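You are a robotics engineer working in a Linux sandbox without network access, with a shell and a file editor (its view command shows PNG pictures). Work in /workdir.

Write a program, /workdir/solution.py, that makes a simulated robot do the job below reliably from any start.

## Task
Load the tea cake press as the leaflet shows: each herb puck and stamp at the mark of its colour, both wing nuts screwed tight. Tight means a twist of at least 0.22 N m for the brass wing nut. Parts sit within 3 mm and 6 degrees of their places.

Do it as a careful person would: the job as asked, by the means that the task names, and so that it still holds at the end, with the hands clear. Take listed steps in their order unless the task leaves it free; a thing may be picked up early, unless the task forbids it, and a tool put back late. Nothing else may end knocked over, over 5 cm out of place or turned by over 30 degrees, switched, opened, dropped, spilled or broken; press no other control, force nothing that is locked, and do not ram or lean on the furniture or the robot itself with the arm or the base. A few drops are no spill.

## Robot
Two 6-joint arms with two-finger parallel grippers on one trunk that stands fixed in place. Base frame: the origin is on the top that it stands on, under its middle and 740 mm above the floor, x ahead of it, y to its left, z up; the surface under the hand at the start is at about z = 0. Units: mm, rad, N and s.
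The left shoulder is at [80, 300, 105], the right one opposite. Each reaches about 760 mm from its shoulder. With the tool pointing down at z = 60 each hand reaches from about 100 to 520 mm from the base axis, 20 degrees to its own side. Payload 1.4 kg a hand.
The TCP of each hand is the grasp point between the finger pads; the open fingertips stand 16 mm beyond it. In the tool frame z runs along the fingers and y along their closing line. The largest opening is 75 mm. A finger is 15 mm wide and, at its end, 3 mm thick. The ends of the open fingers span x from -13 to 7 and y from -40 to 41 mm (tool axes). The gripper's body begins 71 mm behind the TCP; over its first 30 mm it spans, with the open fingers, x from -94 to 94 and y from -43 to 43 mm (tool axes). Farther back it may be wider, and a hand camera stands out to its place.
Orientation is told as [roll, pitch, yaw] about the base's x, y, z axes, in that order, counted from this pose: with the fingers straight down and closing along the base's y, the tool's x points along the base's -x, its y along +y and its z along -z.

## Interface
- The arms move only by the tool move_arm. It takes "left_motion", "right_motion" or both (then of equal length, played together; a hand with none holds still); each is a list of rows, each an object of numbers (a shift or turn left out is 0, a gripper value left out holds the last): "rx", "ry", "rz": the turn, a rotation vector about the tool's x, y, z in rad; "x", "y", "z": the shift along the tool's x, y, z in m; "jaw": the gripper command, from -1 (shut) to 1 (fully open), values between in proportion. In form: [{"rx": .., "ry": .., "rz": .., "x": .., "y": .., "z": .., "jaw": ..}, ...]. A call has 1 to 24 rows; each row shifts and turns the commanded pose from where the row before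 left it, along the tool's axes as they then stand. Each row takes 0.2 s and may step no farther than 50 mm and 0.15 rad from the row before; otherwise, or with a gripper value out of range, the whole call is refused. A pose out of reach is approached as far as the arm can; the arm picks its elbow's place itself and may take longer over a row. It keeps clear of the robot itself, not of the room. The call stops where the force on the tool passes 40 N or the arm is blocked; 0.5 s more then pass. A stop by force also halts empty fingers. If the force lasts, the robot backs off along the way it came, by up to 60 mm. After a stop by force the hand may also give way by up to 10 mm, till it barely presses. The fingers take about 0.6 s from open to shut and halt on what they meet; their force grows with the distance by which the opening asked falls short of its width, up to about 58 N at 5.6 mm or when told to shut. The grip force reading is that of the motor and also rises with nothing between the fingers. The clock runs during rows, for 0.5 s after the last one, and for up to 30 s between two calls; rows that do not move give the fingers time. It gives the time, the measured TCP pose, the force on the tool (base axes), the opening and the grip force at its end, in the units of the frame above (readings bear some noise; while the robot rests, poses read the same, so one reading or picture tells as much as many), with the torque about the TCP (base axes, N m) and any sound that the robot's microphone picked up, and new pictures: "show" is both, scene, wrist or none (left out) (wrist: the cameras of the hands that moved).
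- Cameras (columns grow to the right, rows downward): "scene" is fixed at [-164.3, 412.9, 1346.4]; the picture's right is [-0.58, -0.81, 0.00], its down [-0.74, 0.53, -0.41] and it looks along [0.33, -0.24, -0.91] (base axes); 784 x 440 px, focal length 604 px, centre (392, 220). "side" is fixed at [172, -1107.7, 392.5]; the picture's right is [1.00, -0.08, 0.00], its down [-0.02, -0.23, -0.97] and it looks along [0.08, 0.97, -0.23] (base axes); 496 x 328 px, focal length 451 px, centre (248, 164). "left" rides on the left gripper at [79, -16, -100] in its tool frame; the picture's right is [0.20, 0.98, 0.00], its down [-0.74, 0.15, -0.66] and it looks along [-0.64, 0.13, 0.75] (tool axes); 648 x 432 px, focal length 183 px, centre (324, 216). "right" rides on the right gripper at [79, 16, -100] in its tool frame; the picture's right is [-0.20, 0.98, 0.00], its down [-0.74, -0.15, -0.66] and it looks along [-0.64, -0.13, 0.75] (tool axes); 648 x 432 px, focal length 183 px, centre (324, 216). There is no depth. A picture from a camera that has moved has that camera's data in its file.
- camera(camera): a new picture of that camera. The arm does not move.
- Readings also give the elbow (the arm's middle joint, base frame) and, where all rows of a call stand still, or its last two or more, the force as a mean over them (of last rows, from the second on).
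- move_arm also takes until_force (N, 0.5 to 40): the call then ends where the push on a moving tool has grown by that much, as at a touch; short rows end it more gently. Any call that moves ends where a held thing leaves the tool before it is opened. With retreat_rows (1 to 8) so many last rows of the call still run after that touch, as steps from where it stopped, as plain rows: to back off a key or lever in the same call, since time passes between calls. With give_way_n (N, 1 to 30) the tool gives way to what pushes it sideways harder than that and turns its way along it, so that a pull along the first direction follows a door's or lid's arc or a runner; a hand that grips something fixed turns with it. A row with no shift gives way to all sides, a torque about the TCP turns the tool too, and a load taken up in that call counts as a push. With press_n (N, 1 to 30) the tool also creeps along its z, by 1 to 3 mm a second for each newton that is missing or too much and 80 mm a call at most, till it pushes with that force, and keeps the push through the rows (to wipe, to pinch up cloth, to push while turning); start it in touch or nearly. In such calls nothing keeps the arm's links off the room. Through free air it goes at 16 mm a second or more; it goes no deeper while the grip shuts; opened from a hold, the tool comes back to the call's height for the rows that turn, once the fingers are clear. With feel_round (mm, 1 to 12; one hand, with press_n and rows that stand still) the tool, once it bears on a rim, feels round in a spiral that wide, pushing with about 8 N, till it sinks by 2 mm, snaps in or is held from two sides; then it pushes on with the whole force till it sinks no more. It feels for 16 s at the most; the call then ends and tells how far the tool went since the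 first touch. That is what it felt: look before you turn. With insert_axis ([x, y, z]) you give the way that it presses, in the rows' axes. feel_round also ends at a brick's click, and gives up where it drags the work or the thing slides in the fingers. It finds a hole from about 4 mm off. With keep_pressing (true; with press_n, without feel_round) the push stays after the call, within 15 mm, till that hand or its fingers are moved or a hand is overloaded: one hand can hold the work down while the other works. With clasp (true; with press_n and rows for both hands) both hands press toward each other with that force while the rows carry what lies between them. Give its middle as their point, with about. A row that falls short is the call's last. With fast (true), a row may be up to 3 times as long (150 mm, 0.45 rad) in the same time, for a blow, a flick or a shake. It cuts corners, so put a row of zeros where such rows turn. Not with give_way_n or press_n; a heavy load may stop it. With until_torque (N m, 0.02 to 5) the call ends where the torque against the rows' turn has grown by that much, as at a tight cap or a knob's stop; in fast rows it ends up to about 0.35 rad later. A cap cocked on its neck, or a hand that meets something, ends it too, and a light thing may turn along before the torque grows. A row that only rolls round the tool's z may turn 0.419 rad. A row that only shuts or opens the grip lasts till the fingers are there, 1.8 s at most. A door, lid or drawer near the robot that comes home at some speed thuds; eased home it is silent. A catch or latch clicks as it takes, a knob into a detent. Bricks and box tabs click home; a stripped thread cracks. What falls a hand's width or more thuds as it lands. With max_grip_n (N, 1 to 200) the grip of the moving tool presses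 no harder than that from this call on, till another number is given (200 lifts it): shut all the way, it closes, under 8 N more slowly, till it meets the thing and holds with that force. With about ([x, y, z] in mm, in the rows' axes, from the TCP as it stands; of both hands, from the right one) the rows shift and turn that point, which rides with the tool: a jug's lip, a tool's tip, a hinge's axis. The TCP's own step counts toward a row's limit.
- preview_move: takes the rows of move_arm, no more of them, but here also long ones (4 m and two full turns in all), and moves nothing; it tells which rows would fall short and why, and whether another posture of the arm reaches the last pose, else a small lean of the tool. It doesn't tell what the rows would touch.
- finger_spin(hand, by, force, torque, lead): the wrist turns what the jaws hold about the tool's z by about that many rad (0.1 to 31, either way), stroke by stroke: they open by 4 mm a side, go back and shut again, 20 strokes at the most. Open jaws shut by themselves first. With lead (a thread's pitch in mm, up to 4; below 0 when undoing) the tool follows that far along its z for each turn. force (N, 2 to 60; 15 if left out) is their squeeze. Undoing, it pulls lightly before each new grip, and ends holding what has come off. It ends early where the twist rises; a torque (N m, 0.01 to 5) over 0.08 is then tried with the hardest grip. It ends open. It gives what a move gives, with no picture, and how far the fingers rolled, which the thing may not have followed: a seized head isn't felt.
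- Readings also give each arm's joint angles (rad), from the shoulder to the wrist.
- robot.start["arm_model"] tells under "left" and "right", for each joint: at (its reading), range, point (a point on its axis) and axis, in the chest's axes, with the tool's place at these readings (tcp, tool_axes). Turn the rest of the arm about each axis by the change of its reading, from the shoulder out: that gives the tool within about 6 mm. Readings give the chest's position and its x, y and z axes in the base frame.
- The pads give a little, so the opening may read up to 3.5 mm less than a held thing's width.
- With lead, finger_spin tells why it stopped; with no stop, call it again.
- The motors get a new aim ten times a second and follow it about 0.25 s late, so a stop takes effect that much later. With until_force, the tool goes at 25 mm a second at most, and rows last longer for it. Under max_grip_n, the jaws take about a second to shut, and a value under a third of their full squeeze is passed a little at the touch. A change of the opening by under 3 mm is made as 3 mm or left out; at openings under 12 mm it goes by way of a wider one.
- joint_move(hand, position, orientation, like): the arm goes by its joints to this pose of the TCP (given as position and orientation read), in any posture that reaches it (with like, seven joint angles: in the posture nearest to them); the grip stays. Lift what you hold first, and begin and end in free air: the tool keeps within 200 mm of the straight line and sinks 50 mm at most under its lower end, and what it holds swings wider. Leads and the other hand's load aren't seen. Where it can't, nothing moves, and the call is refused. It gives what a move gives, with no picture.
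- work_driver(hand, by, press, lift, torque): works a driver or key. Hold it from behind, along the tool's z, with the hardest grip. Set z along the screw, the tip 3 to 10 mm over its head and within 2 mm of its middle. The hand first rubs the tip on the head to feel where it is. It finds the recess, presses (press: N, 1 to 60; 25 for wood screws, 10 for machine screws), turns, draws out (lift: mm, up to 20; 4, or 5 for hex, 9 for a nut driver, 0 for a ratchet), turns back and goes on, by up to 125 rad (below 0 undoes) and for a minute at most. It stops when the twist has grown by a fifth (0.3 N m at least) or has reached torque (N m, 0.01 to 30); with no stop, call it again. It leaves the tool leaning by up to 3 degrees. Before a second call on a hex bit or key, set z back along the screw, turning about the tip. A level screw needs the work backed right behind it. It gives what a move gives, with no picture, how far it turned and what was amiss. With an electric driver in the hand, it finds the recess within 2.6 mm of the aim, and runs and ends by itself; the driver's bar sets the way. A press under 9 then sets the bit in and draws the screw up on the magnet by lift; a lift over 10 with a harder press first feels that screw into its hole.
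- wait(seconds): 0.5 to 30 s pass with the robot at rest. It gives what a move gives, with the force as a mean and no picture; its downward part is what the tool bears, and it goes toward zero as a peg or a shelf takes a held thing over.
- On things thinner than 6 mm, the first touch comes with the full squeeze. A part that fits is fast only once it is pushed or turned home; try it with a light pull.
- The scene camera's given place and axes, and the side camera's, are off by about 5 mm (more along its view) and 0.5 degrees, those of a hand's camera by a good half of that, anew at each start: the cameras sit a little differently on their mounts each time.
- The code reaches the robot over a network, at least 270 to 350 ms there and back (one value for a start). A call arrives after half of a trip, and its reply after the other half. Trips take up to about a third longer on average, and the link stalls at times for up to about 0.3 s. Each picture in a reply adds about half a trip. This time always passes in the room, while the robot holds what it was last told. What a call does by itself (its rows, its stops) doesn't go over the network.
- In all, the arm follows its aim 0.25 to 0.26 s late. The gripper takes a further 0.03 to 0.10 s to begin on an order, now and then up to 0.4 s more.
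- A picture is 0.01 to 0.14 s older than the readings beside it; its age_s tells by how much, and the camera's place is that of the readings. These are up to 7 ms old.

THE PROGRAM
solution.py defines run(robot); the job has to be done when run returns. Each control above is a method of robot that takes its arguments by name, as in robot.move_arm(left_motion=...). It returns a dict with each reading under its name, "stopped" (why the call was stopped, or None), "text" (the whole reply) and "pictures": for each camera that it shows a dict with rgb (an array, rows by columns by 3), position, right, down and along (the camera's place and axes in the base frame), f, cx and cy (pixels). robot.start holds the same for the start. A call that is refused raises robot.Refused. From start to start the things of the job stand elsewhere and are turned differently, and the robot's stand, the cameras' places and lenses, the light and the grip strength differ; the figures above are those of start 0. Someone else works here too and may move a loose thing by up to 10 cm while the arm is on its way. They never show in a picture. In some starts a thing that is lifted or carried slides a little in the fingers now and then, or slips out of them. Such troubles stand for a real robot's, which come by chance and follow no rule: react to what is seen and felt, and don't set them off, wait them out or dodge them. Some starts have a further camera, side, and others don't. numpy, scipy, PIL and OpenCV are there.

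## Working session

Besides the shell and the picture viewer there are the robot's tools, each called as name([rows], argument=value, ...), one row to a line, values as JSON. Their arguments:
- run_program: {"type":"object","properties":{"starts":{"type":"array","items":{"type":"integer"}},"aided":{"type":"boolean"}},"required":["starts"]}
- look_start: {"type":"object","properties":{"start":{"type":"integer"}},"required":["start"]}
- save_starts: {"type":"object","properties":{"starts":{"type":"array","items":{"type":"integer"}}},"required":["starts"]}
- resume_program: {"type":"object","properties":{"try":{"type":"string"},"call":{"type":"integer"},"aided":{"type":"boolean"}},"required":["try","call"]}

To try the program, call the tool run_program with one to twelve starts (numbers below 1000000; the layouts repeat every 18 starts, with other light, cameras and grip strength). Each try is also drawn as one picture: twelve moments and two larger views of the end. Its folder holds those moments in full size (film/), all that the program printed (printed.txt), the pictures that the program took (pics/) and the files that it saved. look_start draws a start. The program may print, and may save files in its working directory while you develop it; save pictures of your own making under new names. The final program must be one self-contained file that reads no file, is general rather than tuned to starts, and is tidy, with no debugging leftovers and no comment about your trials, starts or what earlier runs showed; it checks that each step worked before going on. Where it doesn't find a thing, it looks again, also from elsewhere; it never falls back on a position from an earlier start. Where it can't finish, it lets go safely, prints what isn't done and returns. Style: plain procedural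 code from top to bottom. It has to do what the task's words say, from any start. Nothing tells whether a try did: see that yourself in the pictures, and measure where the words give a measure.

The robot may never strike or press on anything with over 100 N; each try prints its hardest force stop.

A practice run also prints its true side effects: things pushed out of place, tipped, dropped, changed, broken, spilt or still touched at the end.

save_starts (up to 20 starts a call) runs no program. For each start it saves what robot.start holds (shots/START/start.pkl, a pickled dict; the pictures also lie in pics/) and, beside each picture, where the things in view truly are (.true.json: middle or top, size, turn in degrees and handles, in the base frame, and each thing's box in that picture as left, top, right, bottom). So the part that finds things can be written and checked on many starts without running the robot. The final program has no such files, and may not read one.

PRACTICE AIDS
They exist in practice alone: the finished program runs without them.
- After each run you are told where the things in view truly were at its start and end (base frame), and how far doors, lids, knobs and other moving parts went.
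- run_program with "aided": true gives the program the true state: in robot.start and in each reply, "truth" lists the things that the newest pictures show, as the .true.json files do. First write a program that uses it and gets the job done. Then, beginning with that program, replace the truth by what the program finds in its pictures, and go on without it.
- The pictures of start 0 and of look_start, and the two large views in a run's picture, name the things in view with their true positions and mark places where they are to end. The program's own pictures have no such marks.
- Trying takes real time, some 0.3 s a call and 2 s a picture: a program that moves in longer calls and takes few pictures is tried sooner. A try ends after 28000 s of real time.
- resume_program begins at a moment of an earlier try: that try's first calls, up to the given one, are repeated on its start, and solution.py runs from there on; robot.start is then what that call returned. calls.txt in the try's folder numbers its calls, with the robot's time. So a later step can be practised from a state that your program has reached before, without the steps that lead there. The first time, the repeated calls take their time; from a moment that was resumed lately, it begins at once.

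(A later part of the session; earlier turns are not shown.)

```bash
cd /workdir && cat src/a_base.py src/b_vision.py
```

```text
"""Load the tea cake press as its leaflet shows.

Order: mould rings on the seats, pucks and then stamps into the rings at the mark of
their colour, the beam over the posts, the collars, and the wing nuts screwed tight.

The joint readings are a few degrees off, so the hand cameras do the fine work: the
known outlines of the bed, the boards and the parts are fitted to the edges in each
picture, and a Kalman filter learns the arms' errors from these fits.

Units are mm and rad. A pose is a 4 x 4 matrix. A thing's origin is the middle of its
foot, with z up and x along its length.
"""
from functools import lru_cache, partial
from itertools import permutations, product
from types import SimpleNamespace

import cv2
import numpy as np
from numpy.linalg import inv, norm
from scipy.spatial import ConvexHull

HANDS = ("left", "right")
COLOURS = ("red", "yellow", "green")

BOARD_TOP, BED_TOP, POST_TOP = 8.0, 18.0, 118.0
SEATS_X, POSTS_X = (-54.0, 0.0, 54.0), (-102.0, 102.0)
HEIGHT = dict(ring=34.0, puck=16.0, stamp=38.0, beam=14.0, collar=14.0, nut=24.0)
GRIP_WIDTH = dict(ring=45.5, puck=35.0, stamp=27.5, beam=28.0, collar=22.0, nut=21.0)
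TIP, PAD = 16.0, 10.0
FULL_GAP = 75.0


def trace(*words):
    pass


class Mishap(Exception):
    """A step went otherwise than planned and has to be tried anew."""


class Stuck(Exception):
    """A step cannot be done."""


# ---------------------------------------------------------------- poses

def turn(vector):
    return cv2.Rodrigues(np.asarray(vector, float))[0]


def pose(position=(0, 0, 0), rotation=(0, 0, 0)):
    result = np.eye(4)
    result[:3, :3] = turn(rotation)
    result[:3, 3] = position
    return result


def upright(x, y, z, yaw=0.0):
    return pose((x, y, z), (0, 0, yaw))


def from_step(step):
    return pose(step[:3], step[3:])


def to_step(matrix):
    """The shift and the rotation vector of a pose."""
    r = matrix[:3, :3]
    axis = np.array([r[2, 1] - r[1, 2], r[0, 2] - r[2, 0], r[1, 0] - r[0, 1]]) / 2
    angle = np.arctan2(norm(axis), (np.trace(r) - 1) / 2)
    return np.r_[matrix[:3, 3], axis * angle / max(norm(axis), 1e-12)]


def apply(matrix, points):
    return np.asarray(points, float) @ matrix[:3, :3].T + matrix[:3, 3]


def lifted(matrix, height):
    return pose((0, 0, height)) @ matrix


def wrap(angle):
    return (angle + np.pi) % (2 * np.pi) - np.pi


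def heading(matrix):
    return np.arctan2(matrix[1, 0], matrix[0, 0])


def levelled(matrix):
    return upright(*matrix[:3, 3], heading(matrix))


def apart(a, b):
    return norm(a[:2, 3] - b[:2, 3])


FINGERS_DOWN = np.diag([-1.0, 1.0, -1.0, 1.0])


# ---------------------------------------------------------------- shapes

def solid(vertices):
    """A convex body: its corners and the planes of its faces."""
    vertices = np.array(vertices, float)
    planes = np.unique(np.round(ConvexHull(vertices).equations, 4), axis=0)
    return SimpleNamespace(vertices=vertices, planes=planes)


def circle(radius, z, count, x=0.0, y=0.0):
    angles = np.arange(count) * 2 * np.pi / count
    return np.c_[x + radius * np.cos(angles), y + radius * np.sin(angles), np.full(count, z)]


def drum(radius, low, high, bevel=0.0, x=0.0):
    levels = [(radius - bevel, low), (radius, low + bevel), (radius, high - bevel), (radius - bevel, high)]
    return solid(np.vstack([circle(r * 1.004, z, 28, x) for r, z in sorted(set(levels))]))


def oblong(half_x, half_y, z, x=0.0, y=0.0):
    return np.array([(x + i * half_x, y + j * half_y, z) for i, j in ((-1, -1), (1, -1), (1, 1), (-1, 1))])


def slab(half_x, half_y, low, high, x=0.0, y=0.0):
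    return solid(np.vstack([oblong(half_x, half_y, z, x, y) for z in (low, high)]))


def wing(side):
    profile = ((9, 2), (19, 7.5), (23.2, 13.5), (24, 22), (19, 23.5), (16.5, 23), (9, 14.5))
    return solid([(side * x, y, z) for x, z in profile for y in (-2.2, 2.2)])


def along(corners, spacing):
    """Evenly spaced points round a closed polygon, with its direction at each."""
    sides = np.roll(corners, -1, axis=0) - corners
    lengths = norm(sides, axis=1) + 1e-9
    ends = np.cumsum(lengths)
    count = max(int(ends[-1] / spacing), 6)
    travelled = (np.arange(count) + 0.5) * ends[-1] / count
    side = np.searchsorted(ends, travelled)
    directions = sides[side] / lengths[side, None]
    return corners[side] + (travelled - ends[side] + lengths[side])[:, None] * directions, directions


def field(half_x, half_y, z, spacing, x=0.0, y=0.0):
    xs, ys = (np.linspace(-h, h, int(2 * h / spacing) + 2) for h in (half_x, half_y))
    return np.array([(x + i, y + j, z) for i in xs for j in ys])


def shape(solids, lines, paint, top, spacing):
    """solids give the silhouette and lines the further edges. paint lists (colour, points);
    the colour None is the part's own. top is the height at which it is searched for."""
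    rims = [along(body.vertices[np.sort(cv2.convexHull(np.float32(body.vertices[:, :2]), returnPoints=False)[:, 0])], 8)[0]
            for body in solids]
    hull = np.vstack([np.c_[rim[:, :2], np.full(len(rim), z)] for body, rim in zip(solids, rims)
                      for z in np.linspace(body.vertices[:, 2].min(), body.vertices[:, 2].max(),
                                           2 + int(np.ptp(body.vertices[:, 2]) / 15))])
    return SimpleNamespace(solids=solids, lines=lines, paint=paint, top=top, spacing=spacing, hull=hull)


def mark_points(seat):
    return field(16, 5, BED_TOP, 5, SEATS_X[seat], -36)


SHAPES = dict(
    board=shape([slab(133.3, 98.4, 4, 11.2)], [],
                [("grey", along(oblong(122, 88, 11), 10)[0]), ("warm", along(oblong(143, 108, 11), 10)[0])], 11, 8),
    bed=shape([slab(119.8, 47.9, 3, 16.8)] + [drum(4.92, BED_TOP - 1, POST_TOP, 1.2, x) for x in POSTS_X],
              [oblong(119.6, 47.7, 17.2)] + [oblong(20.07, 8.07, BED_TOP, x, -36) for x in SEATS_X] + [circle(16.88, 23.65, 40, x) for x in SEATS_X],
              [("dark", np.vstack([field(105, 6, BED_TOP, 12, 0, 34), field(8, 8, BED_TOP, 8, -98, -32),
                                   field(8, 8, BED_TOP, 8, 98, -32)])),
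               ("coloured", np.vstack([mark_points(seat) for seat in range(3)]))], BED_TOP, 5.5),
    ring=shape([drum(22.7, 0, 33.7, 0.5)], [circle(19.75, 33.3, 40), circle(18.55, 0, 40)],
               [("grey", circle(21, 34, 24))], 33.5, 3.5),
    puck=shape([drum(17.25, 0, 16, 1.0)], [], [(None, circle(14.5, 16, 20)), (None, circle(7, 16, 8))], 15.5, 3),
    stamp=shape([drum(17.87, 0, 13, 0.2), drum(13.5, 12, 38, 1.3)], [circle(12.8, 37.7, 40)],
                [(None, np.vstack([circle(9, 38, 12), circle(13.7, 27, 16)])), ("warm", circle(18.1, 8, 20))], 37.5, 3),
    beam=shape([slab(117.3, 13.6, 0.5, 13.7)], [circle(5.5, 14, 24, x) for x in POSTS_X] + [oblong(116.6, 12.6, 14)],
               [("grey", field(90, 8, 14, 12)), ("dark", np.vstack([circle(2, 14, 4, x) for x in POSTS_X]))], 14, 3.5),
    collar=shape([drum(11.0, 0, 14, 0.1)], [circle(6.4, 14, 24)], [("dark", circle(8.8, 14, 16))], 14, 2),
    nut=shape([drum(10.45, 0, 13.9), wing(-1), wing(1)], [circle(5.27, 13.9, 24), circle(10.45, 13.9, 32)],
              [("yellow", circle(8, 14, 16))], 14, 2))


@lru_cache(maxsize=None)
def gripper_solids(gap, travel=0):
    """The two fingers and the body of a hand, in the tool's frame; with travel, all that the fingers sweep as they shut so far."""
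    finger = ((6.5, 0, 16), (6.5, 3, 16), (-5, 0, 16), (-5, 3, 16), (7, 0, -70), (7, 26, -70), (7, 25, -55),
              (-74, 0, -70), (-74, 26, -70), (-60, 25, -55))
    return ([solid([(x, side * (each / 2 + y), z) for x, y, z in finger for each in (gap, gap - travel)]) for side in (-1, 1)]
            + [slab(52, max(48, gap / 2 + 26), -102, -62, -43), slab(45, 42, -210, -102, -45)])


def fingertip_edges(gap):
    """The silhouette of both fingertips as the hand's own camera sees it."""
    chain = np.array([(7, 5.6, -2), (6.5, 2.9, 15.75), (6.5, 0, 15.75), (-4.8, 0, 15.75), (-21.7, 0, -4)])
    points, directions = [], []
    for side in (-1, 1):
        corners = (chain + (0, gap / 2, 0)) * (1, side, 1)
        for a, b, count in zip(corners, corners[1:], (8, 2, 5, 8)):
            points += [a + (b - a) * (i + 1) / (count + 1) for i in range(count)]
            directions += [(b - a) / norm(b - a)] * count
    return np.array(points), np.array(directions), np.zeros(len(points), bool), 1.0


def hidden(points, eye, body, grow):
    """Which points the convex body, grown by a margin, hides from the eye."""
    here = points @ body.planes[:, :3].T + body.planes[:, 3] - grow
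    there = body.planes[:, :3] @ eye + body.planes[:, 3] - grow
    crossing = here / np.where(np.abs(here - there) < 1e-9, 1e-9, here - there)
    enters = np.where((here > 0) & (there <= 0), crossing, 0).max(axis=1)
    leaves = np.where((here <= 0) & (there > 0), crossing, 1).min(axis=1)
    return (enters < leaves) & ~((here > 0) & (there > 0)).any(axis=1)


def self_hidden(kind, points, eye):
    if kind == "ring":
        share = (HEIGHT["ring"] - points[:, 2]) / max(eye[2], 40)
        through_bore = norm(points[:, :2] + share[:, None] * (eye[:2] - points[:, :2]), axis=1) < 17
        return (points[:, 2] < 30) & (norm(points[:, :2], axis=1) < 20) & ~through_bore
    return np.any([hidden(points, eye, body, -0.5) for body in SHAPES[kind].solids], axis=0)


def outline(kind, eye):
    """The edges of a thing that show from an eye: points, directions, and which border on the table."""
    model = SHAPES[kind]
    pieces = []
    for body in model.solids:
        rays = body.vertices - eye
        ahead = rays.mean(axis=0) / norm(rays.mean(axis=0))
        if kind in ("bed", "board", "beam") and np.ptp(body.vertices[:, 0]) > 100:
            ahead = np.array([0.0, 0.0, -1.0])
        right = np.cross(ahead, (0.6, 0.8, 0) if abs(ahead[2]) > 0.5 else (0, 0, 1))
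        flat = np.c_[rays @ right, rays @ np.cross(ahead, right)] / np.maximum(rays @ ahead, 1)[:, None]
        order = cv2.convexHull(np.float32(1000 * flat), clockwise=True, returnPoints=False)[:, 0]
        pieces.append(along(body.vertices[order], model.spacing))
    pieces += [along(line, min(model.spacing, np.ptp(line[:, 0]) / (12 if kind == "beam" else 4))) for line in model.lines]
    points, directions = (np.vstack(part) for part in zip(*pieces))
    on_table = np.arange(len(points)) < (len(pieces[0][0]) if kind in ("bed", "board") else 0)
    keep = ~self_hidden(kind, points, eye)
    return points[keep], directions[keep], on_table[keep]


# ---------------------------------------------------------------- pictures

def ramp(value, zero, one):
    return np.clip((value - zero) / (one - zero), 0, 1)


def make_view(picture, camera=None):
    """A white-balanced picture with its camera; blocks lists (pose, solids, owner) of what may hide things."""
    rgb = picture["rgb"].astype(np.float32)
    brightest = rgb.max(axis=2)
    greys = rgb[(brightest - rgb.min(axis=2) < 0.22 * brightest) & (brightest > 70) & (brightest < 245)]
    if len(greys) > 500:
        rgb *= np.float32(140 / np.percentile(greys.mean(axis=1), 70)
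                          / np.median(greys / greys.mean(axis=1, keepdims=True), axis=0))
    if camera is None:
        camera = pose(picture["position"])
        camera[:3, :3] = np.array([picture["right"], picture["down"], picture["along"]]).T
    return SimpleNamespace(rgb=cv2.GaussianBlur(rgb, (0, 0), 0.7), camera=camera, blocks=[], f=picture["f"],
                           light=cv2.GaussianBlur((rgb / 128) ** 2.2, (0, 0), 0.5),
                           centre=np.array([picture["cx"], picture["cy"]]) - 0.5)


def colour_match(rgb, colour):
    """How well pixels show a colour, from 0 to 1."""
    red, green, blue = np.moveaxis(rgb + 3, -1, 0)
    if colour == "red":
        return ramp(red / green, 1.5, 1.9)
    if colour == "green":
        return ramp(green / red, 1.08, 1.3) * ramp(green / blue, 1.08, 1.25)
    if colour == "yellow":
        return ramp(blue / green, 0.68, 0.52) * ramp(red / green, 1.7, 1.45) * ramp(red / green, 0.92, 1.0)
    if colour == "coloured":
        return np.max([colour_match(rgb, one) for one in COLOURS], axis=0)
    if colour == "warm":
        return ramp(red / blue, 1.25, 1.55)
    plain = ramp(red / blue, 1.5, 1.2) * ramp(green / blue, 1.35, 1.15)
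    return plain * (ramp(green, 125, 95) if colour == "dark" else ramp(green, 45, 75))


def project(view, points):
    """Pixels of points given in the camera's frame."""
    return points[..., :2] / np.maximum(points[..., 2:], 1) * view.f + view.centre


def sample(image, pixels, method=cv2.INTER_LINEAR):
    pixels = np.float32(pixels if pixels.ndim == 3 else pixels[None])
    return cv2.remap(image, pixels[..., 0], pixels[..., 1], method, borderMode=cv2.BORDER_REPLICATE)


def in_frame(view, points):
    pixels = project(view, points)
    size = np.array(view.rgb.shape[1::-1])
    return (points[..., 2] > 15) & (pixels > 3).all(axis=-1) & (pixels < size - 4).all(axis=-1)


def in_sight(view, points, owner):
    """Which points (camera frame) are in the picture and not behind something else."""
    clear = in_frame(view, points)
    world = apply(view.camera, points)
    for place, solids, thing in view.blocks:
        if thing is None or thing is not owner:
            back = inv(place)
            for body in solids:
                clear[clear] = ~hidden(apply(back, world[clear]), apply(back, view.camera[:3, 3]), body, 1.5)
    return clear


def seen_edges(view, kind, owner, riders, place):
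    """The edges that show of a thing at a pose (camera frame) and of the parts that are fixed to it,
    in the thing's frame: (points, directions, which border on the table, visible share of the thing)."""
    pieces = []
    for each, thing, relative in [(kind, owner, np.eye(4))] + [(part.kind, part, inv(owner.place) @ part.place) for part in riders]:
        points, directions, on_table = outline(each, inv(place @ relative)[:3, 3])
        clear = in_sight(view, apply(place @ relative, points), thing)
        pieces.append((apply(relative, points[clear]), directions[clear] @ relative[:3, :3].T, on_table[clear],
                       [clear.sum() / max(len(clear), 1)]))
    points, directions, on_table, shares = (np.concatenate(column) for column in zip(*pieces))
    return points, directions, on_table, shares[0]


def edge_normals(view, points, directions):
    pixels = project(view, points)
    tangents = project(view, points + 0.1 * directions) - pixels
    tangents /= norm(tangents, axis=-1, keepdims=True) + 1e-9
    return pixels, tangents, tangents[..., ::-1] * (-1, 1)


def edge_profiles(view, pixels, tangents, normals, reach):
    """The edges that cross each pixel's normal, every quarter pixel: (offsets, strength, step onto wood)."""
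    steps = np.arange(-np.ceil(reach) - 2.5, np.ceil(reach) + 2.51, 0.25)
    line = pixels[:, None] + steps[None, :, None] * normals[:, None]
    before, on, after = (sample(view.light, line + k * tangents[:, None], cv2.INTER_CUBIC) for k in (-1, 0, 1))
    profile = (before + on + after) / 3
    warmth = (profile[..., 0] - profile[..., 2]) / (np.abs(profile[..., 0] + profile[..., 2]) + 0.02)
    slope = norm(profile[:, 9:-3] - profile[:, 5:-7], axis=2)
    left, at, right = slope[:, :-4], slope[:, 1:-3], slope[:, 2:-2]
    fine = np.clip(0.5 * (left - right) / np.minimum(left - 2 * at + right, -1e-9), -1, 1)
    strength = (at >= left) * (at >= right) * at / np.sqrt(np.abs(profile[:, 8:-8]).mean(axis=2) + 0.03)
    aslant = norm(after - before, axis=2)[:, 8:-8] / (2 * at + 1e-6)
    return steps[8:-8] + 0.25 * fine, strength * ramp(aslant, 1.0, 0.4), ramp(warmth[:, 16:] - warmth[:, :-16], 0, 0.45)


def edge_slopes(view, place, points, normals):
    """How far each point moves along its normal in the picture for a small step of the thing."""
    seen = apply(place, points)
    depth = np.maximum(seen[:, 2:], 1)
    pull = np.c_[normals, -(normals * seen[:, :2]).sum(axis=1) / depth[:, 0]] * view.f / depth @ place[:3, :3]
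    return np.c_[pull, np.cross(points, pull)]


def likeliest_step(ratings, slopes, step, spread):
    """Search at random, ever finer, for the step that lays the outline on the best rated edges."""
    dice, prior, middle = np.random.default_rng(0), inv(spread), ratings.shape[1] // 2
    steps = np.vstack([step, 1.4 * dice.standard_normal((600, 6)) @ np.linalg.cholesky(spread).T])
    for blur in (max(middle / 16, 1.5), 1.3, 0.9, 0.6, 0.6):
        table = cv2.GaussianBlur(np.float32(ratings), (0, 0), 4 * blur, sigmaY=0.01, borderType=cv2.BORDER_CONSTANT)
        columns = np.clip(np.int32(4 * (steps - step) @ slopes.T + middle + 0.5), 0, 2 * middle)
        scores = (np.minimum(10 * blur * table, 1)[np.arange(len(slopes)), columns].mean(axis=1)
                  - 0.004 * (steps @ prior * steps).sum(axis=1))
        best = steps[np.argsort(-scores)[:30]]
        scatter = np.linalg.cholesky(inv(2 * prior + 8 * slopes.T @ slopes / len(slopes) / blur ** 2))
        steps = np.vstack([best, np.repeat(best, 12, axis=0) + dice.standard_normal((360, 6)) @ scatter.T])
    return best[0]


def fit_edges(view, edges, guess, spread):
    """Fit a pose in the camera's frame to the picture's edges.

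    edges(pose) gives what shows of the outline; spread is the covariance of the guess in the thing's own frame.
    The result holds the pose, the step from the guess, the information that the edges gave,
    the visible share of the outline, the share of that which lies on an edge (support), and the
    same share for the outline's worst direction (weakest).
    """
    prior, step = inv(spread), np.zeros(6)
    for reach in (None, 2.5, 1.5, 1.5):
        place = guess @ from_step(step)
        points, directions, on_table, visible = edges(place)
        if len(points) < 8:
            return SimpleNamespace(pose=guess, step=np.zeros(6), support=0.0, weakest=0.0, visible=0.0)
        pixels, tangents, normals = edge_normals(view, apply(place, points), directions @ place[:3, :3].T)
        slopes = edge_slopes(view, place, points, normals)
        wide = np.clip(4 * np.sqrt(np.percentile((slopes @ spread * slopes).sum(axis=1), 70)), 4, 26)
        offsets, strength, onto_wood = edge_profiles(view, pixels, tangents, normals, reach or wide)
        ratings = strength / (strength + 0.1) * np.where(on_table[:, None], 0.2 + 0.8 * onto_wood, 1)
        if reach is None:
            step = likeliest_step(ratings, slopes, step, spread)
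            continue
        best = np.arange(len(points)), (ratings * strength ** 0.25 * np.exp(-0.5 * (offsets / reach) ** 2)).argmax(axis=1)
        targets, trust = pixels + offsets[best][:, None] * normals, ramp(strength[best], 0.04, 0.16)
        for _ in range(4):
            place = guess @ from_step(step)
            misses = ((project(view, apply(place, points)) - targets) * normals).sum(axis=1)
            slopes = edge_slopes(view, place, points, normals)
            weights = trust / (1 + (3.5 * misses / reach) ** 2) ** 2 / 0.4 ** 2
            information = slopes.T @ (weights[:, None] * slopes)
            step = step - np.linalg.solve(information + prior, slopes.T @ (weights * misses) + prior @ step)
    over, lengthwise = (norm(sample(view.light, targets + way) - sample(view.light, targets - way), axis=2)[0]
                        for way in (normals, tangents))
    agreed = trust * np.exp(-0.5 * (misses / 0.8) ** 2) * ramp(lengthwise / (over + 1e-6), 0.6, 0.25)
    flat = directions[:, :2]
    shares = np.linalg.eigvals(np.linalg.solve(flat.T @ flat + np.eye(2), flat.T @ (agreed[:, None] * flat))).real
    return SimpleNamespace(pose=guess @ from_step(step), step=step, information=information, visible=visible,
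                           support=agreed.mean(), weakest=shares.min())


def paint_match(view, kind, colour, place, owner):
    """How well the surfaces of a thing at this pose (camera frame) have their colours."""
    eye, matches = inv(place)[:3, 3], []
    edges = project(view, apply(place, outline(kind, eye)[0]))
    for name, points in SHAPES[kind].paint:
        seen = apply(place, points[~self_hidden(kind, points, eye)])
        pixels = project(view, seen[in_sight(view, seen, owner)])
        if len(pixels) >= 3 and len(edges):
            off_edge = norm(pixels[:, None] - edges, axis=2).min(axis=1).clip(0.1, 2.5) ** 2
            matches.append(np.average(colour_match(sample(view.rgb, pixels)[0], name or colour), weights=off_edge))
    return min(matches, default=0.0)


def best_start(view, kind, guess, owner, shifts, yaws):
    """Of these shifts and turns of a guessed pose, the one whose outline lies best on the picture's edges."""
    shifts, best, best_score = shifts @ guess[:3, :3].T, guess, 0.0
    for yaw in yaws:
        place = guess @ upright(0, 0, 0, yaw)
        points, directions, _, _ = seen_edges(view, kind, owner, [], place)
        if len(points) >= 8:
            pixels, _, normals = edge_normals(view, apply(place, points) + shifts[:, None], directions @ place[:3, :3].T)
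            slope = norm(sample(view.rgb, pixels + 0.8 * normals) - sample(view.rgb, pixels - 0.8 * normals), axis=2)
            scores = (slope / (slope + 20)).mean(axis=1)
            if scores.max() > best_score:
                best, best_score = pose(shifts[scores.argmax()]) @ place, scores.max()
    return best


def fit_thing(view, kind, colour, guess, spread, owner=None, yaws=None):
    """Fit a thing near a guessed pose in the base frame. spread gives six standard deviations;
    with yaws, these turns are tried first. quality rates the fit of a newly found thing; match, which
    cares less about colour since shiny parts mirror a near hand, rates that of a known one."""
    guess, edges = inv(view.camera) @ guess, partial(seen_edges, view, kind, owner, [])
    if yaws is not None:
        guess = best_start(view, kind, guess, owner, field(round(spread[0]), round(spread[0]), 0, 1.01), yaws)
    fit = fit_edges(view, edges, guess, np.diag(np.square(spread)))
    if kind == "beam":
        slid = best_start(view, kind, fit.pose, owner, np.outer(np.arange(-3 * spread[0], 3 * spread[0], 0.25), (1, 0, 0)), [0])
        fit = fit_edges(view, edges, slid, np.diag(np.square((0.4, 0.4, 0.5, 0.005, 0.005, 0.005))))
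        fit.step = to_step(inv(guess) @ fit.pose)
    fit.paint = paint_match(view, kind, colour, fit.pose, owner)
    edges = (fit.support + fit.weakest) / 2 * ramp(fit.visible, 0.15, 0.4)
    fit.quality, fit.match = edges * ramp(fit.paint, 0.25, 0.75), edges * ramp(fit.paint, -0.25, 0.25)
    fit.place = view.camera @ fit.pose
    return fit


# ---------------------------------------------------------------- searching a picture

TABLE_AREA = ((0.0, 560.0), (-480.0, 720.0))


def candidates(view, kind, colour, floor, count):
    """The likeliest upright poses of a thing, by matching its top against the picture seen from above."""
    model = SHAPES[kind]
    cell = 3.0 if kind in ("bed", "board", "beam") else 1.5
    sight = view.f * (3.3 if kind in ("bed", "board") else 2.3)
    xs, ys = (np.arange(max(low, eye - 0.8 * sight), min(high, eye + 0.8 * sight), cell)
              for (low, high), eye in zip(TABLE_AREA, view.camera[:2, 3]))
    ground = np.dstack(np.meshgrid(xs, ys, [floor + model.top], indexing="ij"))
    seen = apply(inv(view.camera), ground)
    valid = np.float32(in_frame(view, seen) & (norm(seen, axis=2) < sight))
    plan = cv2.GaussianBlur(sample(view.rgb, project(view, seen)), (0, 0), 0.7)
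    dx, dy = np.gradient(plan, axis=(0, 1))
    energy = (dx * dx + dy * dy).sum(axis=2) + 30
    edge_maps = [valid * (dx * dx - dy * dy).sum(axis=2) / energy, valid * (2 * dx * dy).sum(axis=2) / energy]
    paint = [(valid * colour_match(plan, name or colour), points[np.abs(points[:, 2] - model.top) < 4])
             for name, points in model.paint]
    points, directions, _ = outline(kind, np.array([0, 0, 5000.0]))
    level = np.abs(points[:, 2] - model.top) < (10 if kind in ("bed", "board") else 3)
    if kind == "nut":
        level &= norm(points[:, :2], axis=1) < 11
    points, angles = points[level], np.arctan2(directions[level, 1], directions[level, 0])
    half = int(norm(points[:, :2], axis=1).max() / cell) + 6

    def correlate(image, at, weights):
        kernel = np.zeros((2 * half + 1,) * 2, np.float32)
        np.add.at(kernel, tuple(np.int32(np.round(at[:, :2] / cell) + half).T), weights / len(at))
        return cv2.filter2D(image, -1, kernel, borderType=cv2.BORDER_CONSTANT)

    yaws = dict(bed=np.arange(0, 360, 4), board=np.arange(0, 180, 3), beam=np.arange(0, 180, 2)).get(kind, [0])
    best, best_yaw = np.zeros(valid.shape), np.zeros(valid.shape)
    for yaw in np.radians(yaws):
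        spin = upright(0, 0, 0, yaw)
        score = -sum(correlate(image, apply(spin, points), wave(2 * (angles + yaw)))
                     for image, wave in zip(edge_maps, (np.cos, np.sin)))
        for image, at in paint:
            if len(at):
                score = np.maximum(score, 0) * (0.05 + correlate(image, apply(spin, at), 1.0))
        best_yaw[score > best] = yaw
        best = np.maximum(best, score)
    found = []
    while len(found) < count and best.max() > 0.02:
        i, j = np.unravel_index(best.argmax(), best.shape)
        found.append(upright(xs[i], ys[j], floor, best_yaw[i, j]))
        best[np.hypot(*np.meshgrid(xs - xs[i], ys - ys[j], indexing="ij")) < (60 if kind in ("bed", "board") else 15)] = 0
    return found
```

```bash
cd /workdir && cat src/c_arms.py src/d_look.py
```

```text
# ---------------------------------------------------------------- the arms and their errors

JOINTS = [0, 1, 3, 4, 5, 6]
REACH_MARGIN = 0.015
OFFSET_SPREAD = np.radians([0.8, 0.8, 0.8, 2.4, 2.4, 2.4])
PLAY_SPREAD = np.radians([0.25, 0.2, 0.25, 0.35, 0.3, 0.3])
STAND_SPREAD = np.array([9, 7, 4, 0.008, 0.008, 0.005])
MOUNT_SPREAD = np.array([2.5, 2.5, 2.5, 0.005, 0.005, 0.005])


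def read_pose(reply, hand):
    roll, pitch, yaw = reply[hand + "_orientation"]
    return pose(reply[hand + "_position"], (0, 0, yaw)) @ pose(rotation=(0, pitch, 0)) \
        @ pose(rotation=(roll, 0, 0)) @ FINGERS_DOWN


def make_arm(start, hand, slots):
    """An arm's geometry and state. offsets, play, stand and mount are its slots in the filter."""
    model, chest = start["arm_model"][hand], np.array(start["chest position"])
    points, axes = np.array(model["point"])[JOINTS] + chest, np.array(model["axis"])[JOINTS]
    axes /= norm(axes, axis=1, keepdims=True)
    twists = np.zeros((6, 4, 4))
    twists[:, :3, :3], twists[:, :3, 3] = np.cross(np.eye(3), axes[:, None]), np.cross(points, axes)
    tool = read_pose(start, hand)
    angles = np.array(start[hand + "_joint angles"])[JOINTS]
    return SimpleNamespace(hand=hand, points=points, axes=axes, twists=twists, at=angles, tool=tool,
                           limits=np.array(model["range"])[JOINTS], foot=pose((*points[0, :2], 0)),
                           camera=inv(tool) @ make_view(start["pictures"][hand]).camera,
                           offsets=slots[0], play=slots[1], stand=slots[2], mount=slots[3],
                           angles=angles, read=tool, gap=start[hand + "_finger_gap"], part=None, grip=None,
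                           first_grip=None, margin=REACH_MARGIN)


def forward(arm, angles):
    """The tool's poses and Jacobians for rows of joint angles."""
    turned = (np.atleast_2d(angles) - arm.at)[:, :, None, None]
    joints = np.eye(4) + np.sin(turned) * arm.twists + (1 - np.cos(turned)) * (arm.twists @ arm.twists)
    frames = [joints[:, 0]]
    for k in range(1, 6):
        frames.append(frames[-1] @ joints[:, k])
    tools, frames = frames[-1] @ arm.tool, np.stack(frames, axis=1)
    axes = (frames[..., :3, :3] @ arm.axes[..., None])[..., 0]
    points = (frames[..., :3, :3] @ arm.points[..., None])[..., 0] + frames[..., :3, 3]
    return tools, np.concatenate([np.cross(axes, tools[:, None, :3, 3] - points), axes], axis=2).transpose(0, 2, 1)


def bearing(arm, places):
    """The direction from the arm's foot to poses."""
    return np.arctan2(places[..., 1, 3] - arm.foot[1, 3], places[..., 0, 3] - arm.foot[0, 3])


def inverse(arm, tools):
    """Joint angles for tool poses; a pose out of reach gives NaN."""
    tools = np.reshape(tools, (-1, 4, 4))
    angles = np.tile([0.0, 0.2, 1.1, 1.3, 1.57, 0.0], (len(tools), 1))
    angles[:, 0] = arm.axes[0, 2] * bearing(arm, tools)
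    angles[:, 5] = arm.axes[5, 2] * wrap(np.arctan2(-tools[:, 1, 0], -tools[:, 0, 0]) - bearing(arm, tools))
    scale = np.array([1, 1, 1, 200, 200, 200])[:, None]
    for _ in range(14):
        now, slopes = forward(arm, angles)
        twist = np.cross(now[:, :3, :3], tools[:, :3, :3], axis=1).sum(axis=2) / 2
        misses, slopes = np.c_[tools[:, :3, 3] - now[:, :3, 3], twist][..., None] * scale, slopes * scale
        if np.abs(misses).max() < 0.01:
            break
        across = slopes.transpose(0, 2, 1)
        steps = np.linalg.solve(across @ slopes + 30 * np.eye(6), across @ misses)[..., 0]
        angles += steps * 0.5 / np.maximum(np.abs(steps).max(axis=1, keepdims=True), 0.5)
    return np.where(np.abs(misses).max(axis=1) < 0.5, angles, np.nan)


def make_job(robot):
    """The state of the job. guess and doubt are the mean and the covariance of the Kalman filter:
    each arm's joint offsets, joint play, stand and camera mount, then x, y and yaw of each landmark."""
    parts = [SimpleNamespace(kind=kind, colour=colour, place=None, rest=None, lost=True, seated=False, turned=0.0, tried=[])
             for kind, colours in (("ring", [None] * 3), ("puck", COLOURS), ("stamp", COLOURS), ("beam", [None]),
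                                   ("collar", [None] * 2), ("nut", [None] * 2)) for colour in colours]
    landmarks = [SimpleNamespace(kind=kind, colour=None, place=None, slot=48 + 3 * i + np.arange(3), missed=True,
                                 sighted=False)
                 for i, kind in enumerate(("bed", "board", "board"))]
    spread = np.r_[np.tile(np.r_[OFFSET_SPREAD, PLAY_SPREAD, STAND_SPREAD, MOUNT_SPREAD], 2), np.ones(9)]
    return SimpleNamespace(robot=robot, reply=robot.start, parts=parts, landmarks=landmarks, bed=landmarks[0],
                           arms=[make_arm(robot.start, *each) for each in zip(HANDS, np.arange(48).reshape(2, 4, 6))],
                           seated={}, marks=np.zeros((3, 3)), guess=np.zeros(len(spread)), doubt=np.diag(spread ** 2))


def other_arm(job, arm):
    return job.arms[arm is job.arms[0]]


def joint_error(job, arm):
    return job.guess[arm.offsets] + job.guess[arm.play]


def stand_of(job, arm):
    return arm.foot @ from_step(job.guess[arm.stand]) @ inv(arm.foot)


def tools_at(job, arm, angles):
    """Where the tool truly is at rows of joint readings, as far as the filter knows."""
    return stand_of(job, arm) @ forward(arm, angles + joint_error(job, arm))[0]


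def tool_of(job, arm):
    return tools_at(job, arm, arm.angles)[0]


def angles_for(job, arm, tools):
    """The joint readings that put the tool at true poses, and how far they stay inside their ranges."""
    angles = inverse(arm, inv(stand_of(job, arm)) @ tools) - joint_error(job, arm)
    return angles, np.nan_to_num(np.minimum(angles - arm.limits[:, 0], arm.limits[:, 1] - angles).min(axis=1), nan=-1)


def mount_of(job, arm):
    return arm.camera @ from_step(job.guess[arm.mount])


def note(job, reply):
    """Take in a reply's readings. What is known of a joint's play fades as the joint turns."""
    job.reply = reply
    for arm in job.arms:
        arm.read, arm.gap = read_pose(reply, arm.hand), reply[arm.hand + "_finger_gap"]
        angles = inverse(arm, arm.read)[0]
        if not norm(angles - np.array(reply[arm.hand + "_joint angles"])[JOINTS]) < 0.02:
            angles = np.array(reply[arm.hand + "_joint angles"])[JOINTS]
        kept = np.ones(len(job.guess))
        kept[arm.play] = np.exp(-np.abs(angles - arm.angles) / 0.3 - 0.05 * (np.abs(angles - arm.angles).max() > 0.001))
        job.guess, job.doubt = kept * job.guess, kept[:, None] * job.doubt * kept
        job.doubt[arm.play, arm.play] += (1 - kept[arm.play] ** 2) * PLAY_SPREAD ** 2
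        arm.angles = angles


def carried(place, origin, twists):
    """The steps of a thing, in its own frame, that twists (shift at origin, turn) in the outer frame give it."""
    back = place[:3, :3].T
    return np.vstack([back @ (twists[:3] + np.cross(twists[3:], place[:3, 3] - origin, axis=0)), back @ twists[3:]])


def mount_slopes(job, arm, place):
    """How a thing at this pose (tool frame) seems to step as the filter's values grow."""
    slopes = np.zeros((6, len(job.guess)))
    slopes[:, arm.mount] = -carried(inv(mount_of(job, arm)) @ place, np.zeros(3), np.eye(6))
    return slopes


def landmark_slopes(job, arm, landmark):
    tools, jacobians = forward(arm, arm.angles + joint_error(job, arm))
    place = inv(stand_of(job, arm)) @ landmark.place
    slopes = mount_slopes(job, arm, inv(tools[0]) @ place)
    slopes[:, arm.offsets] = slopes[:, arm.play] = -carried(place, tools[0, :3, 3], jacobians[0])
    slopes[:, arm.stand] = -carried(landmark.place, arm.foot[:3, 3], np.eye(6))
    slopes[:, landmark.slot] = carried(landmark.place, landmark.place[:3, 3], np.eye(6)[:, [0, 1, 5]])
    return slopes


def learn(job, slopes, spread, fit):
    """Update the filter by a fit that began at its prediction. Parts move along with the nearest landmark."""
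    pull, information = job.doubt @ slopes.T, 0.3 * fit.information
    job.guess = job.guess + pull @ np.linalg.solve(spread, fit.step)
    job.doubt = job.doubt - pull @ np.linalg.solve(np.eye(6) + information @ spread, information) @ pull.T
    job.doubt = (job.doubt + job.doubt.T) / 2
    known = [landmark for landmark in job.landmarks if landmark.place is not None]
    riders = [(part, min(known, key=lambda landmark: apart(landmark.place, part.place)))
              for part in job.parts if part.place is not None]
    for landmark in known:
        x, y, yaw = job.guess[landmark.slot]
        change = upright(x, y, 0, yaw) @ inv(landmark.place)
        for thing in [landmark] + [part for part, nearest in riders if nearest is landmark]:
            thing.place = change @ thing.place


def set_landmark(job, landmark, place):
    """Enter a landmark at a new place; what stands on it has gone along."""
    place = upright(*place[:2, 3], 0, heading(place))
    if landmark.place is not None:
        if landmark.kind == "board" and abs(wrap(heading(place) - heading(landmark.place))) > np.pi / 2:
            place = place @ upright(0, 0, 0, np.pi)
        for part in job.parts:
            if part.place is not None and stands_on(landmark, part.place[None, :3, 3])[0]:
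                part.place = place @ inv(landmark.place) @ part.place
    landmark.place, landmark.missed = place, False
    job.guess[landmark.slot] = *place[:2, 3], heading(place)
    job.doubt[landmark.slot], job.doubt[:, landmark.slot] = 0, 0
    job.doubt[landmark.slot, landmark.slot] = np.square((10, 10, 0.03))


def stands_on(landmark, points):
    return (np.abs(apply(inv(landmark.place), points)[:, :2]) < ((120, 48) if landmark.kind == "bed" else (133, 98))).all(axis=1)


# ---------------------------------------------------------------- keeping track of things

RADIUS = dict(ring=23.0, puck=17.5, stamp=18.0, beam=14.0, collar=11.0, nut=14.0, bed=48.0, board=98.0)
GOOD_FIT = 0.45
SUPPORT = dict(bed=0.42, board=0.6)
NUT_TURNS = tuple(np.arange(0, np.pi, 0.13))


def floor_under(job, points):
    """The height of the table, the board or the bed under each point."""
    heights = np.zeros(len(points))
    for landmark in job.landmarks:
        if landmark.place is not None:
            heights[stands_on(landmark, points)] = BED_TOP if landmark is job.bed else BOARD_TOP
    return heights


def floor_at(job, place):
    return floor_under(job, place[None, :3, 3])[0]


def known_things(job):
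    return [part for part in job.parts if not part.lost] + [job.bed] * (job.bed.place is not None)


def in_hand(job, part):
    return any(arm.part is part for arm in job.arms)


def hand_view(job, arm):
    """The hand camera's newest picture, with all that may hide things in it."""
    view = make_view(job.reply["pictures"].get(arm.hand) or job.robot.camera(camera=arm.hand)["pictures"][arm.hand])
    aim(job, arm, view)
    return view


def aim(job, arm, view):
    view.camera = tool_of(job, arm) @ mount_of(job, arm)
    view.blocks = []
    for each in job.arms:
        tool = tool_of(job, each)
        view.blocks.append((tool, gripper_solids(round(each.gap)), None))
        if each.part is not None:
            each.part.place = tool @ each.grip
    view.blocks += [(thing.place, SHAPES[thing.kind].solids, thing) for thing in known_things(job)
                    if apart(thing.place, view.camera) < 450]


def shown(view, thing):
    """The share of a thing's outline that should show in a view."""
    return seen_edges(view, thing.kind, thing, [], inv(view.camera) @ thing.place)[3]


def learn_mount(job, arm, view):
    """Find how the camera sits on the hand from the fingertips in its picture."""
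    slopes = mount_slopes(job, arm, np.eye(4))
    spread = slopes @ job.doubt @ slopes.T + np.diag(np.square([0.1, 0.1, 0.1, 0.002, 0.002, 0.002]))
    fit = fit_edges(view, lambda _: fingertip_edges(arm.gap), inv(mount_of(job, arm)), spread)
    trace("mount", arm.hand, fit.support, fit.step)
    if fit.support > 0.6:
        learn(job, slopes, spread, fit)
    aim(job, arm, view)


def fit_landmark(job, arm, view, landmark):
    """Fit a landmark's edges within what the filter leaves in doubt."""
    aim(job, arm, view)
    slopes = landmark_slopes(job, arm, landmark)
    spread = slopes @ job.doubt @ slopes.T + np.diag(np.square([0.1, 0.1, 0.1, 0.001, 0.001, 0.0005]))
    riders = [part for part in job.seated.values() if part.kind in ("ring", "beam") and landmark is job.bed]
    fit = fit_edges(view, partial(seen_edges, view, landmark.kind, landmark, riders), inv(view.camera) @ landmark.place, spread)
    fit.slopes, fit.spread, fit.surprise = slopes, spread, fit.step @ np.linalg.solve(spread, fit.step)
    trace("landmark", landmark.kind, fit.support, fit.visible, fit.surprise, fit.step)
    return fit


def sight_landmark(job, arm, view, landmark):
    """Correct the filter by a landmark's edges. Someone may have moved it: then it is entered anew.
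    Tells whether it was seen."""
    fit = fit_landmark(job, arm, view, landmark)
    if fit.support < SUPPORT[landmark.kind] + 0.1:
        guesses = [guess for guess in landmark_fits(view, landmark.kind, landmark) if apart(guess.place, landmark.place) < 130]
        if guesses and guesses[0].support > fit.support + 0.12:
            set_landmark(job, landmark, guesses[0].place)
            fit = fit_landmark(job, arm, view, landmark)
    elif fit.surprise > 12 and norm(fit.step[:2]) > 5:
        set_landmark(job, landmark, landmark.place)
        fit = fit_landmark(job, arm, view, landmark)
    landmark.missed = fit.support < SUPPORT[landmark.kind]
    if not landmark.missed:
        learn(job, fit.slopes, fit.spread, fit)
        aim(job, arm, view)
        landmark.sighted = True
    return not landmark.missed


def sight_part(job, view, part):
    """Refit a part that stands somewhere. Tells whether it is still there. Brass shows only faintly on wood."""
    fit = fit_thing(view, part.kind, part.colour, part.place, (2.5, 2.5, 1.0, 0.02, 0.02, 0.06), part)
    trace("part", part.kind, part.colour, fit.match, fit.paint, fit.visible, fit.step)
    there = fit.match > (0.18 if part.kind == "nut" and floor_at(job, part.place) == 0 else 0.33)
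    if fit.match > 0.38 or there and norm(fit.step[:2]) < 2:
        part.place = fit.place
    return there


def ground_match(job, view, kind, place):
    """How well the ground round a part looks like the table, board or bed that should be there."""
    points = apply(place, along(oblong(128, 24, 0), 10)[0] if kind == "beam" else circle(RADIUS[kind] + 8, 0, 24))
    points[:, 2] = floor_under(job, points)
    eye = apply(inv(place), view.camera[:3, 3])
    points = points[~np.any([hidden(apply(inv(place), points), eye, body, 2) for body in SHAPES[kind].solids], axis=0)]
    seen = apply(inv(view.camera), points)
    clear = in_sight(view, seen, None)
    if clear.sum() < 4:
        return 0.0
    rgb = sample(view.rgb, project(view, seen[clear]))[0]
    wood, coloured = colour_match(rgb, "warm"), colour_match(rgb, "coloured")
    return np.mean(np.where(points[clear, 2] == 0, wood, (1 - wood) * (1 - coloured)))


def fit_candidate(job, view, kind, colour, guess):
    """Fit a part to a spot that the search gave for a part on a board."""
    ray = guess[:3, 3] + (0, 0, SHAPES[kind].top) - view.camera[:3, 3]
    guess = pose(ray * (floor_at(job, guess) - BOARD_TOP) / ray[2]) @ guess
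    spread = (3, 3, 1.5, 0.04, 0.04, 0.03 if kind == "beam" else 0.1)
    fit = fit_thing(view, kind, colour, guess, spread, yaws=NUT_TURNS if kind == "nut" else None)
    fit.ground = ground_match(job, view, kind, fit.place)
    fit.quality *= ramp(fit.ground, 0.4, 0.7) * ramp(fit.visible, 0.4, 0.7)
    if kind == "puck" and fit.quality > GOOD_FIT and fit_thing(view, "stamp", colour, fit.place, spread).quality > fit.quality - 0.1:
        fit.quality = 0.0
    return fit


def overlap(kind, place, thing):
    spot = (inv(thing.place) @ place)[:2, 3]
    if thing.kind in ("beam", "bed"):
        spot[0] = max(abs(spot[0]) - 120 + RADIUS[thing.kind], 0)
    return norm(spot) < 0.8 * (RADIUS[kind] + RADIUS[thing.kind])


def discover(job, view):
    """Search a view for the parts whose places are not known."""
    wanted = [part for part in job.parts if part.lost]
    fits = [(fit_candidate(job, view, kind, colour, guess), kind, colour)
            for kind, colour in dict.fromkeys((part.kind, part.colour) for part in wanted)
            for guess in candidates(view, kind, colour, BOARD_TOP, 3 if colour or kind == "beam" else 8)]
    for fit, kind, colour in sorted(fits, key=lambda entry: -entry[0].quality):
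        part = next((part for part in wanted if (part.kind, part.colour) == (kind, colour) and part.lost), None)
        free = not any(overlap(kind, fit.place, thing) for thing in known_things(job))
        if fit.quality > 0.2:
            trace("candidate", kind, colour, fit.quality, fit.paint, fit.visible, fit.place[:3, 3], free, part is not None, fit.ground)
        if part is not None and free and fit.quality > GOOD_FIT:
            part.place, part.lost = fit.place, False


def landmark_fits(view, kind, owner=None):
    """The good fits of a bed or a board anywhere in a view, the best first."""
    fits = [fit_thing(view, kind, None, guess, (8, 8, 8, 0.02, 0.02, 0.06), owner) for guess in candidates(view, kind, None, 0, 4)]
    for fit in fits:
        trace("landmark candidate", kind, fit.support, fit.paint, fit.quality, fit.place[:3, 3])
    return sorted((fit for fit in fits if fit.quality > GOOD_FIT), key=lambda fit: -fit.quality)


def discover_landmarks(job, view):
    """Search a view for the bed and the boards, as far as they are not known or were not where they should be."""
    for kind in dict.fromkeys(landmark.kind for landmark in job.landmarks if landmark.missed):
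        for fit in landmark_fits(view, kind):
            wanted = [landmark for landmark in job.landmarks if landmark.kind == kind and landmark.missed
                      and (landmark.place is None or apart(fit.place, landmark.place) < 160)]
            if wanted and all(other.missed or apart(fit.place, other.place) > 140 for other in job.landmarks):
                set_landmark(job, wanted[0], fit.place)


def observe(job, arm):
    """Take in the hand camera's newest picture: first the landmarks, then what the hand holds, then the parts."""
    view = hand_view(job, arm)
    tool = tool_of(job, arm)
    for landmark in sorted((each for each in job.landmarks if each.place is not None), key=lambda each: apart(each.place, tool)):
        if apart(landmark.place, tool) < 230 and shown(view, landmark) > (0.12 if landmark is job.bed else 0.25):
            if sight_landmark(job, arm, view, landmark) and landmark is job.bed:
                read_marks(job, view)
    gone = []
    for part in job.parts:
        if not (part.lost or part.seated or in_hand(job, part)) and apart(part.place, tool) < 130 \
                and shown(view, part) > 0.55 and not sight_part(job, view, part):
            part.lost = True
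            gone.append(part)
    if gone:
        aim(job, arm, view)
        discover(job, view)
    return view
```

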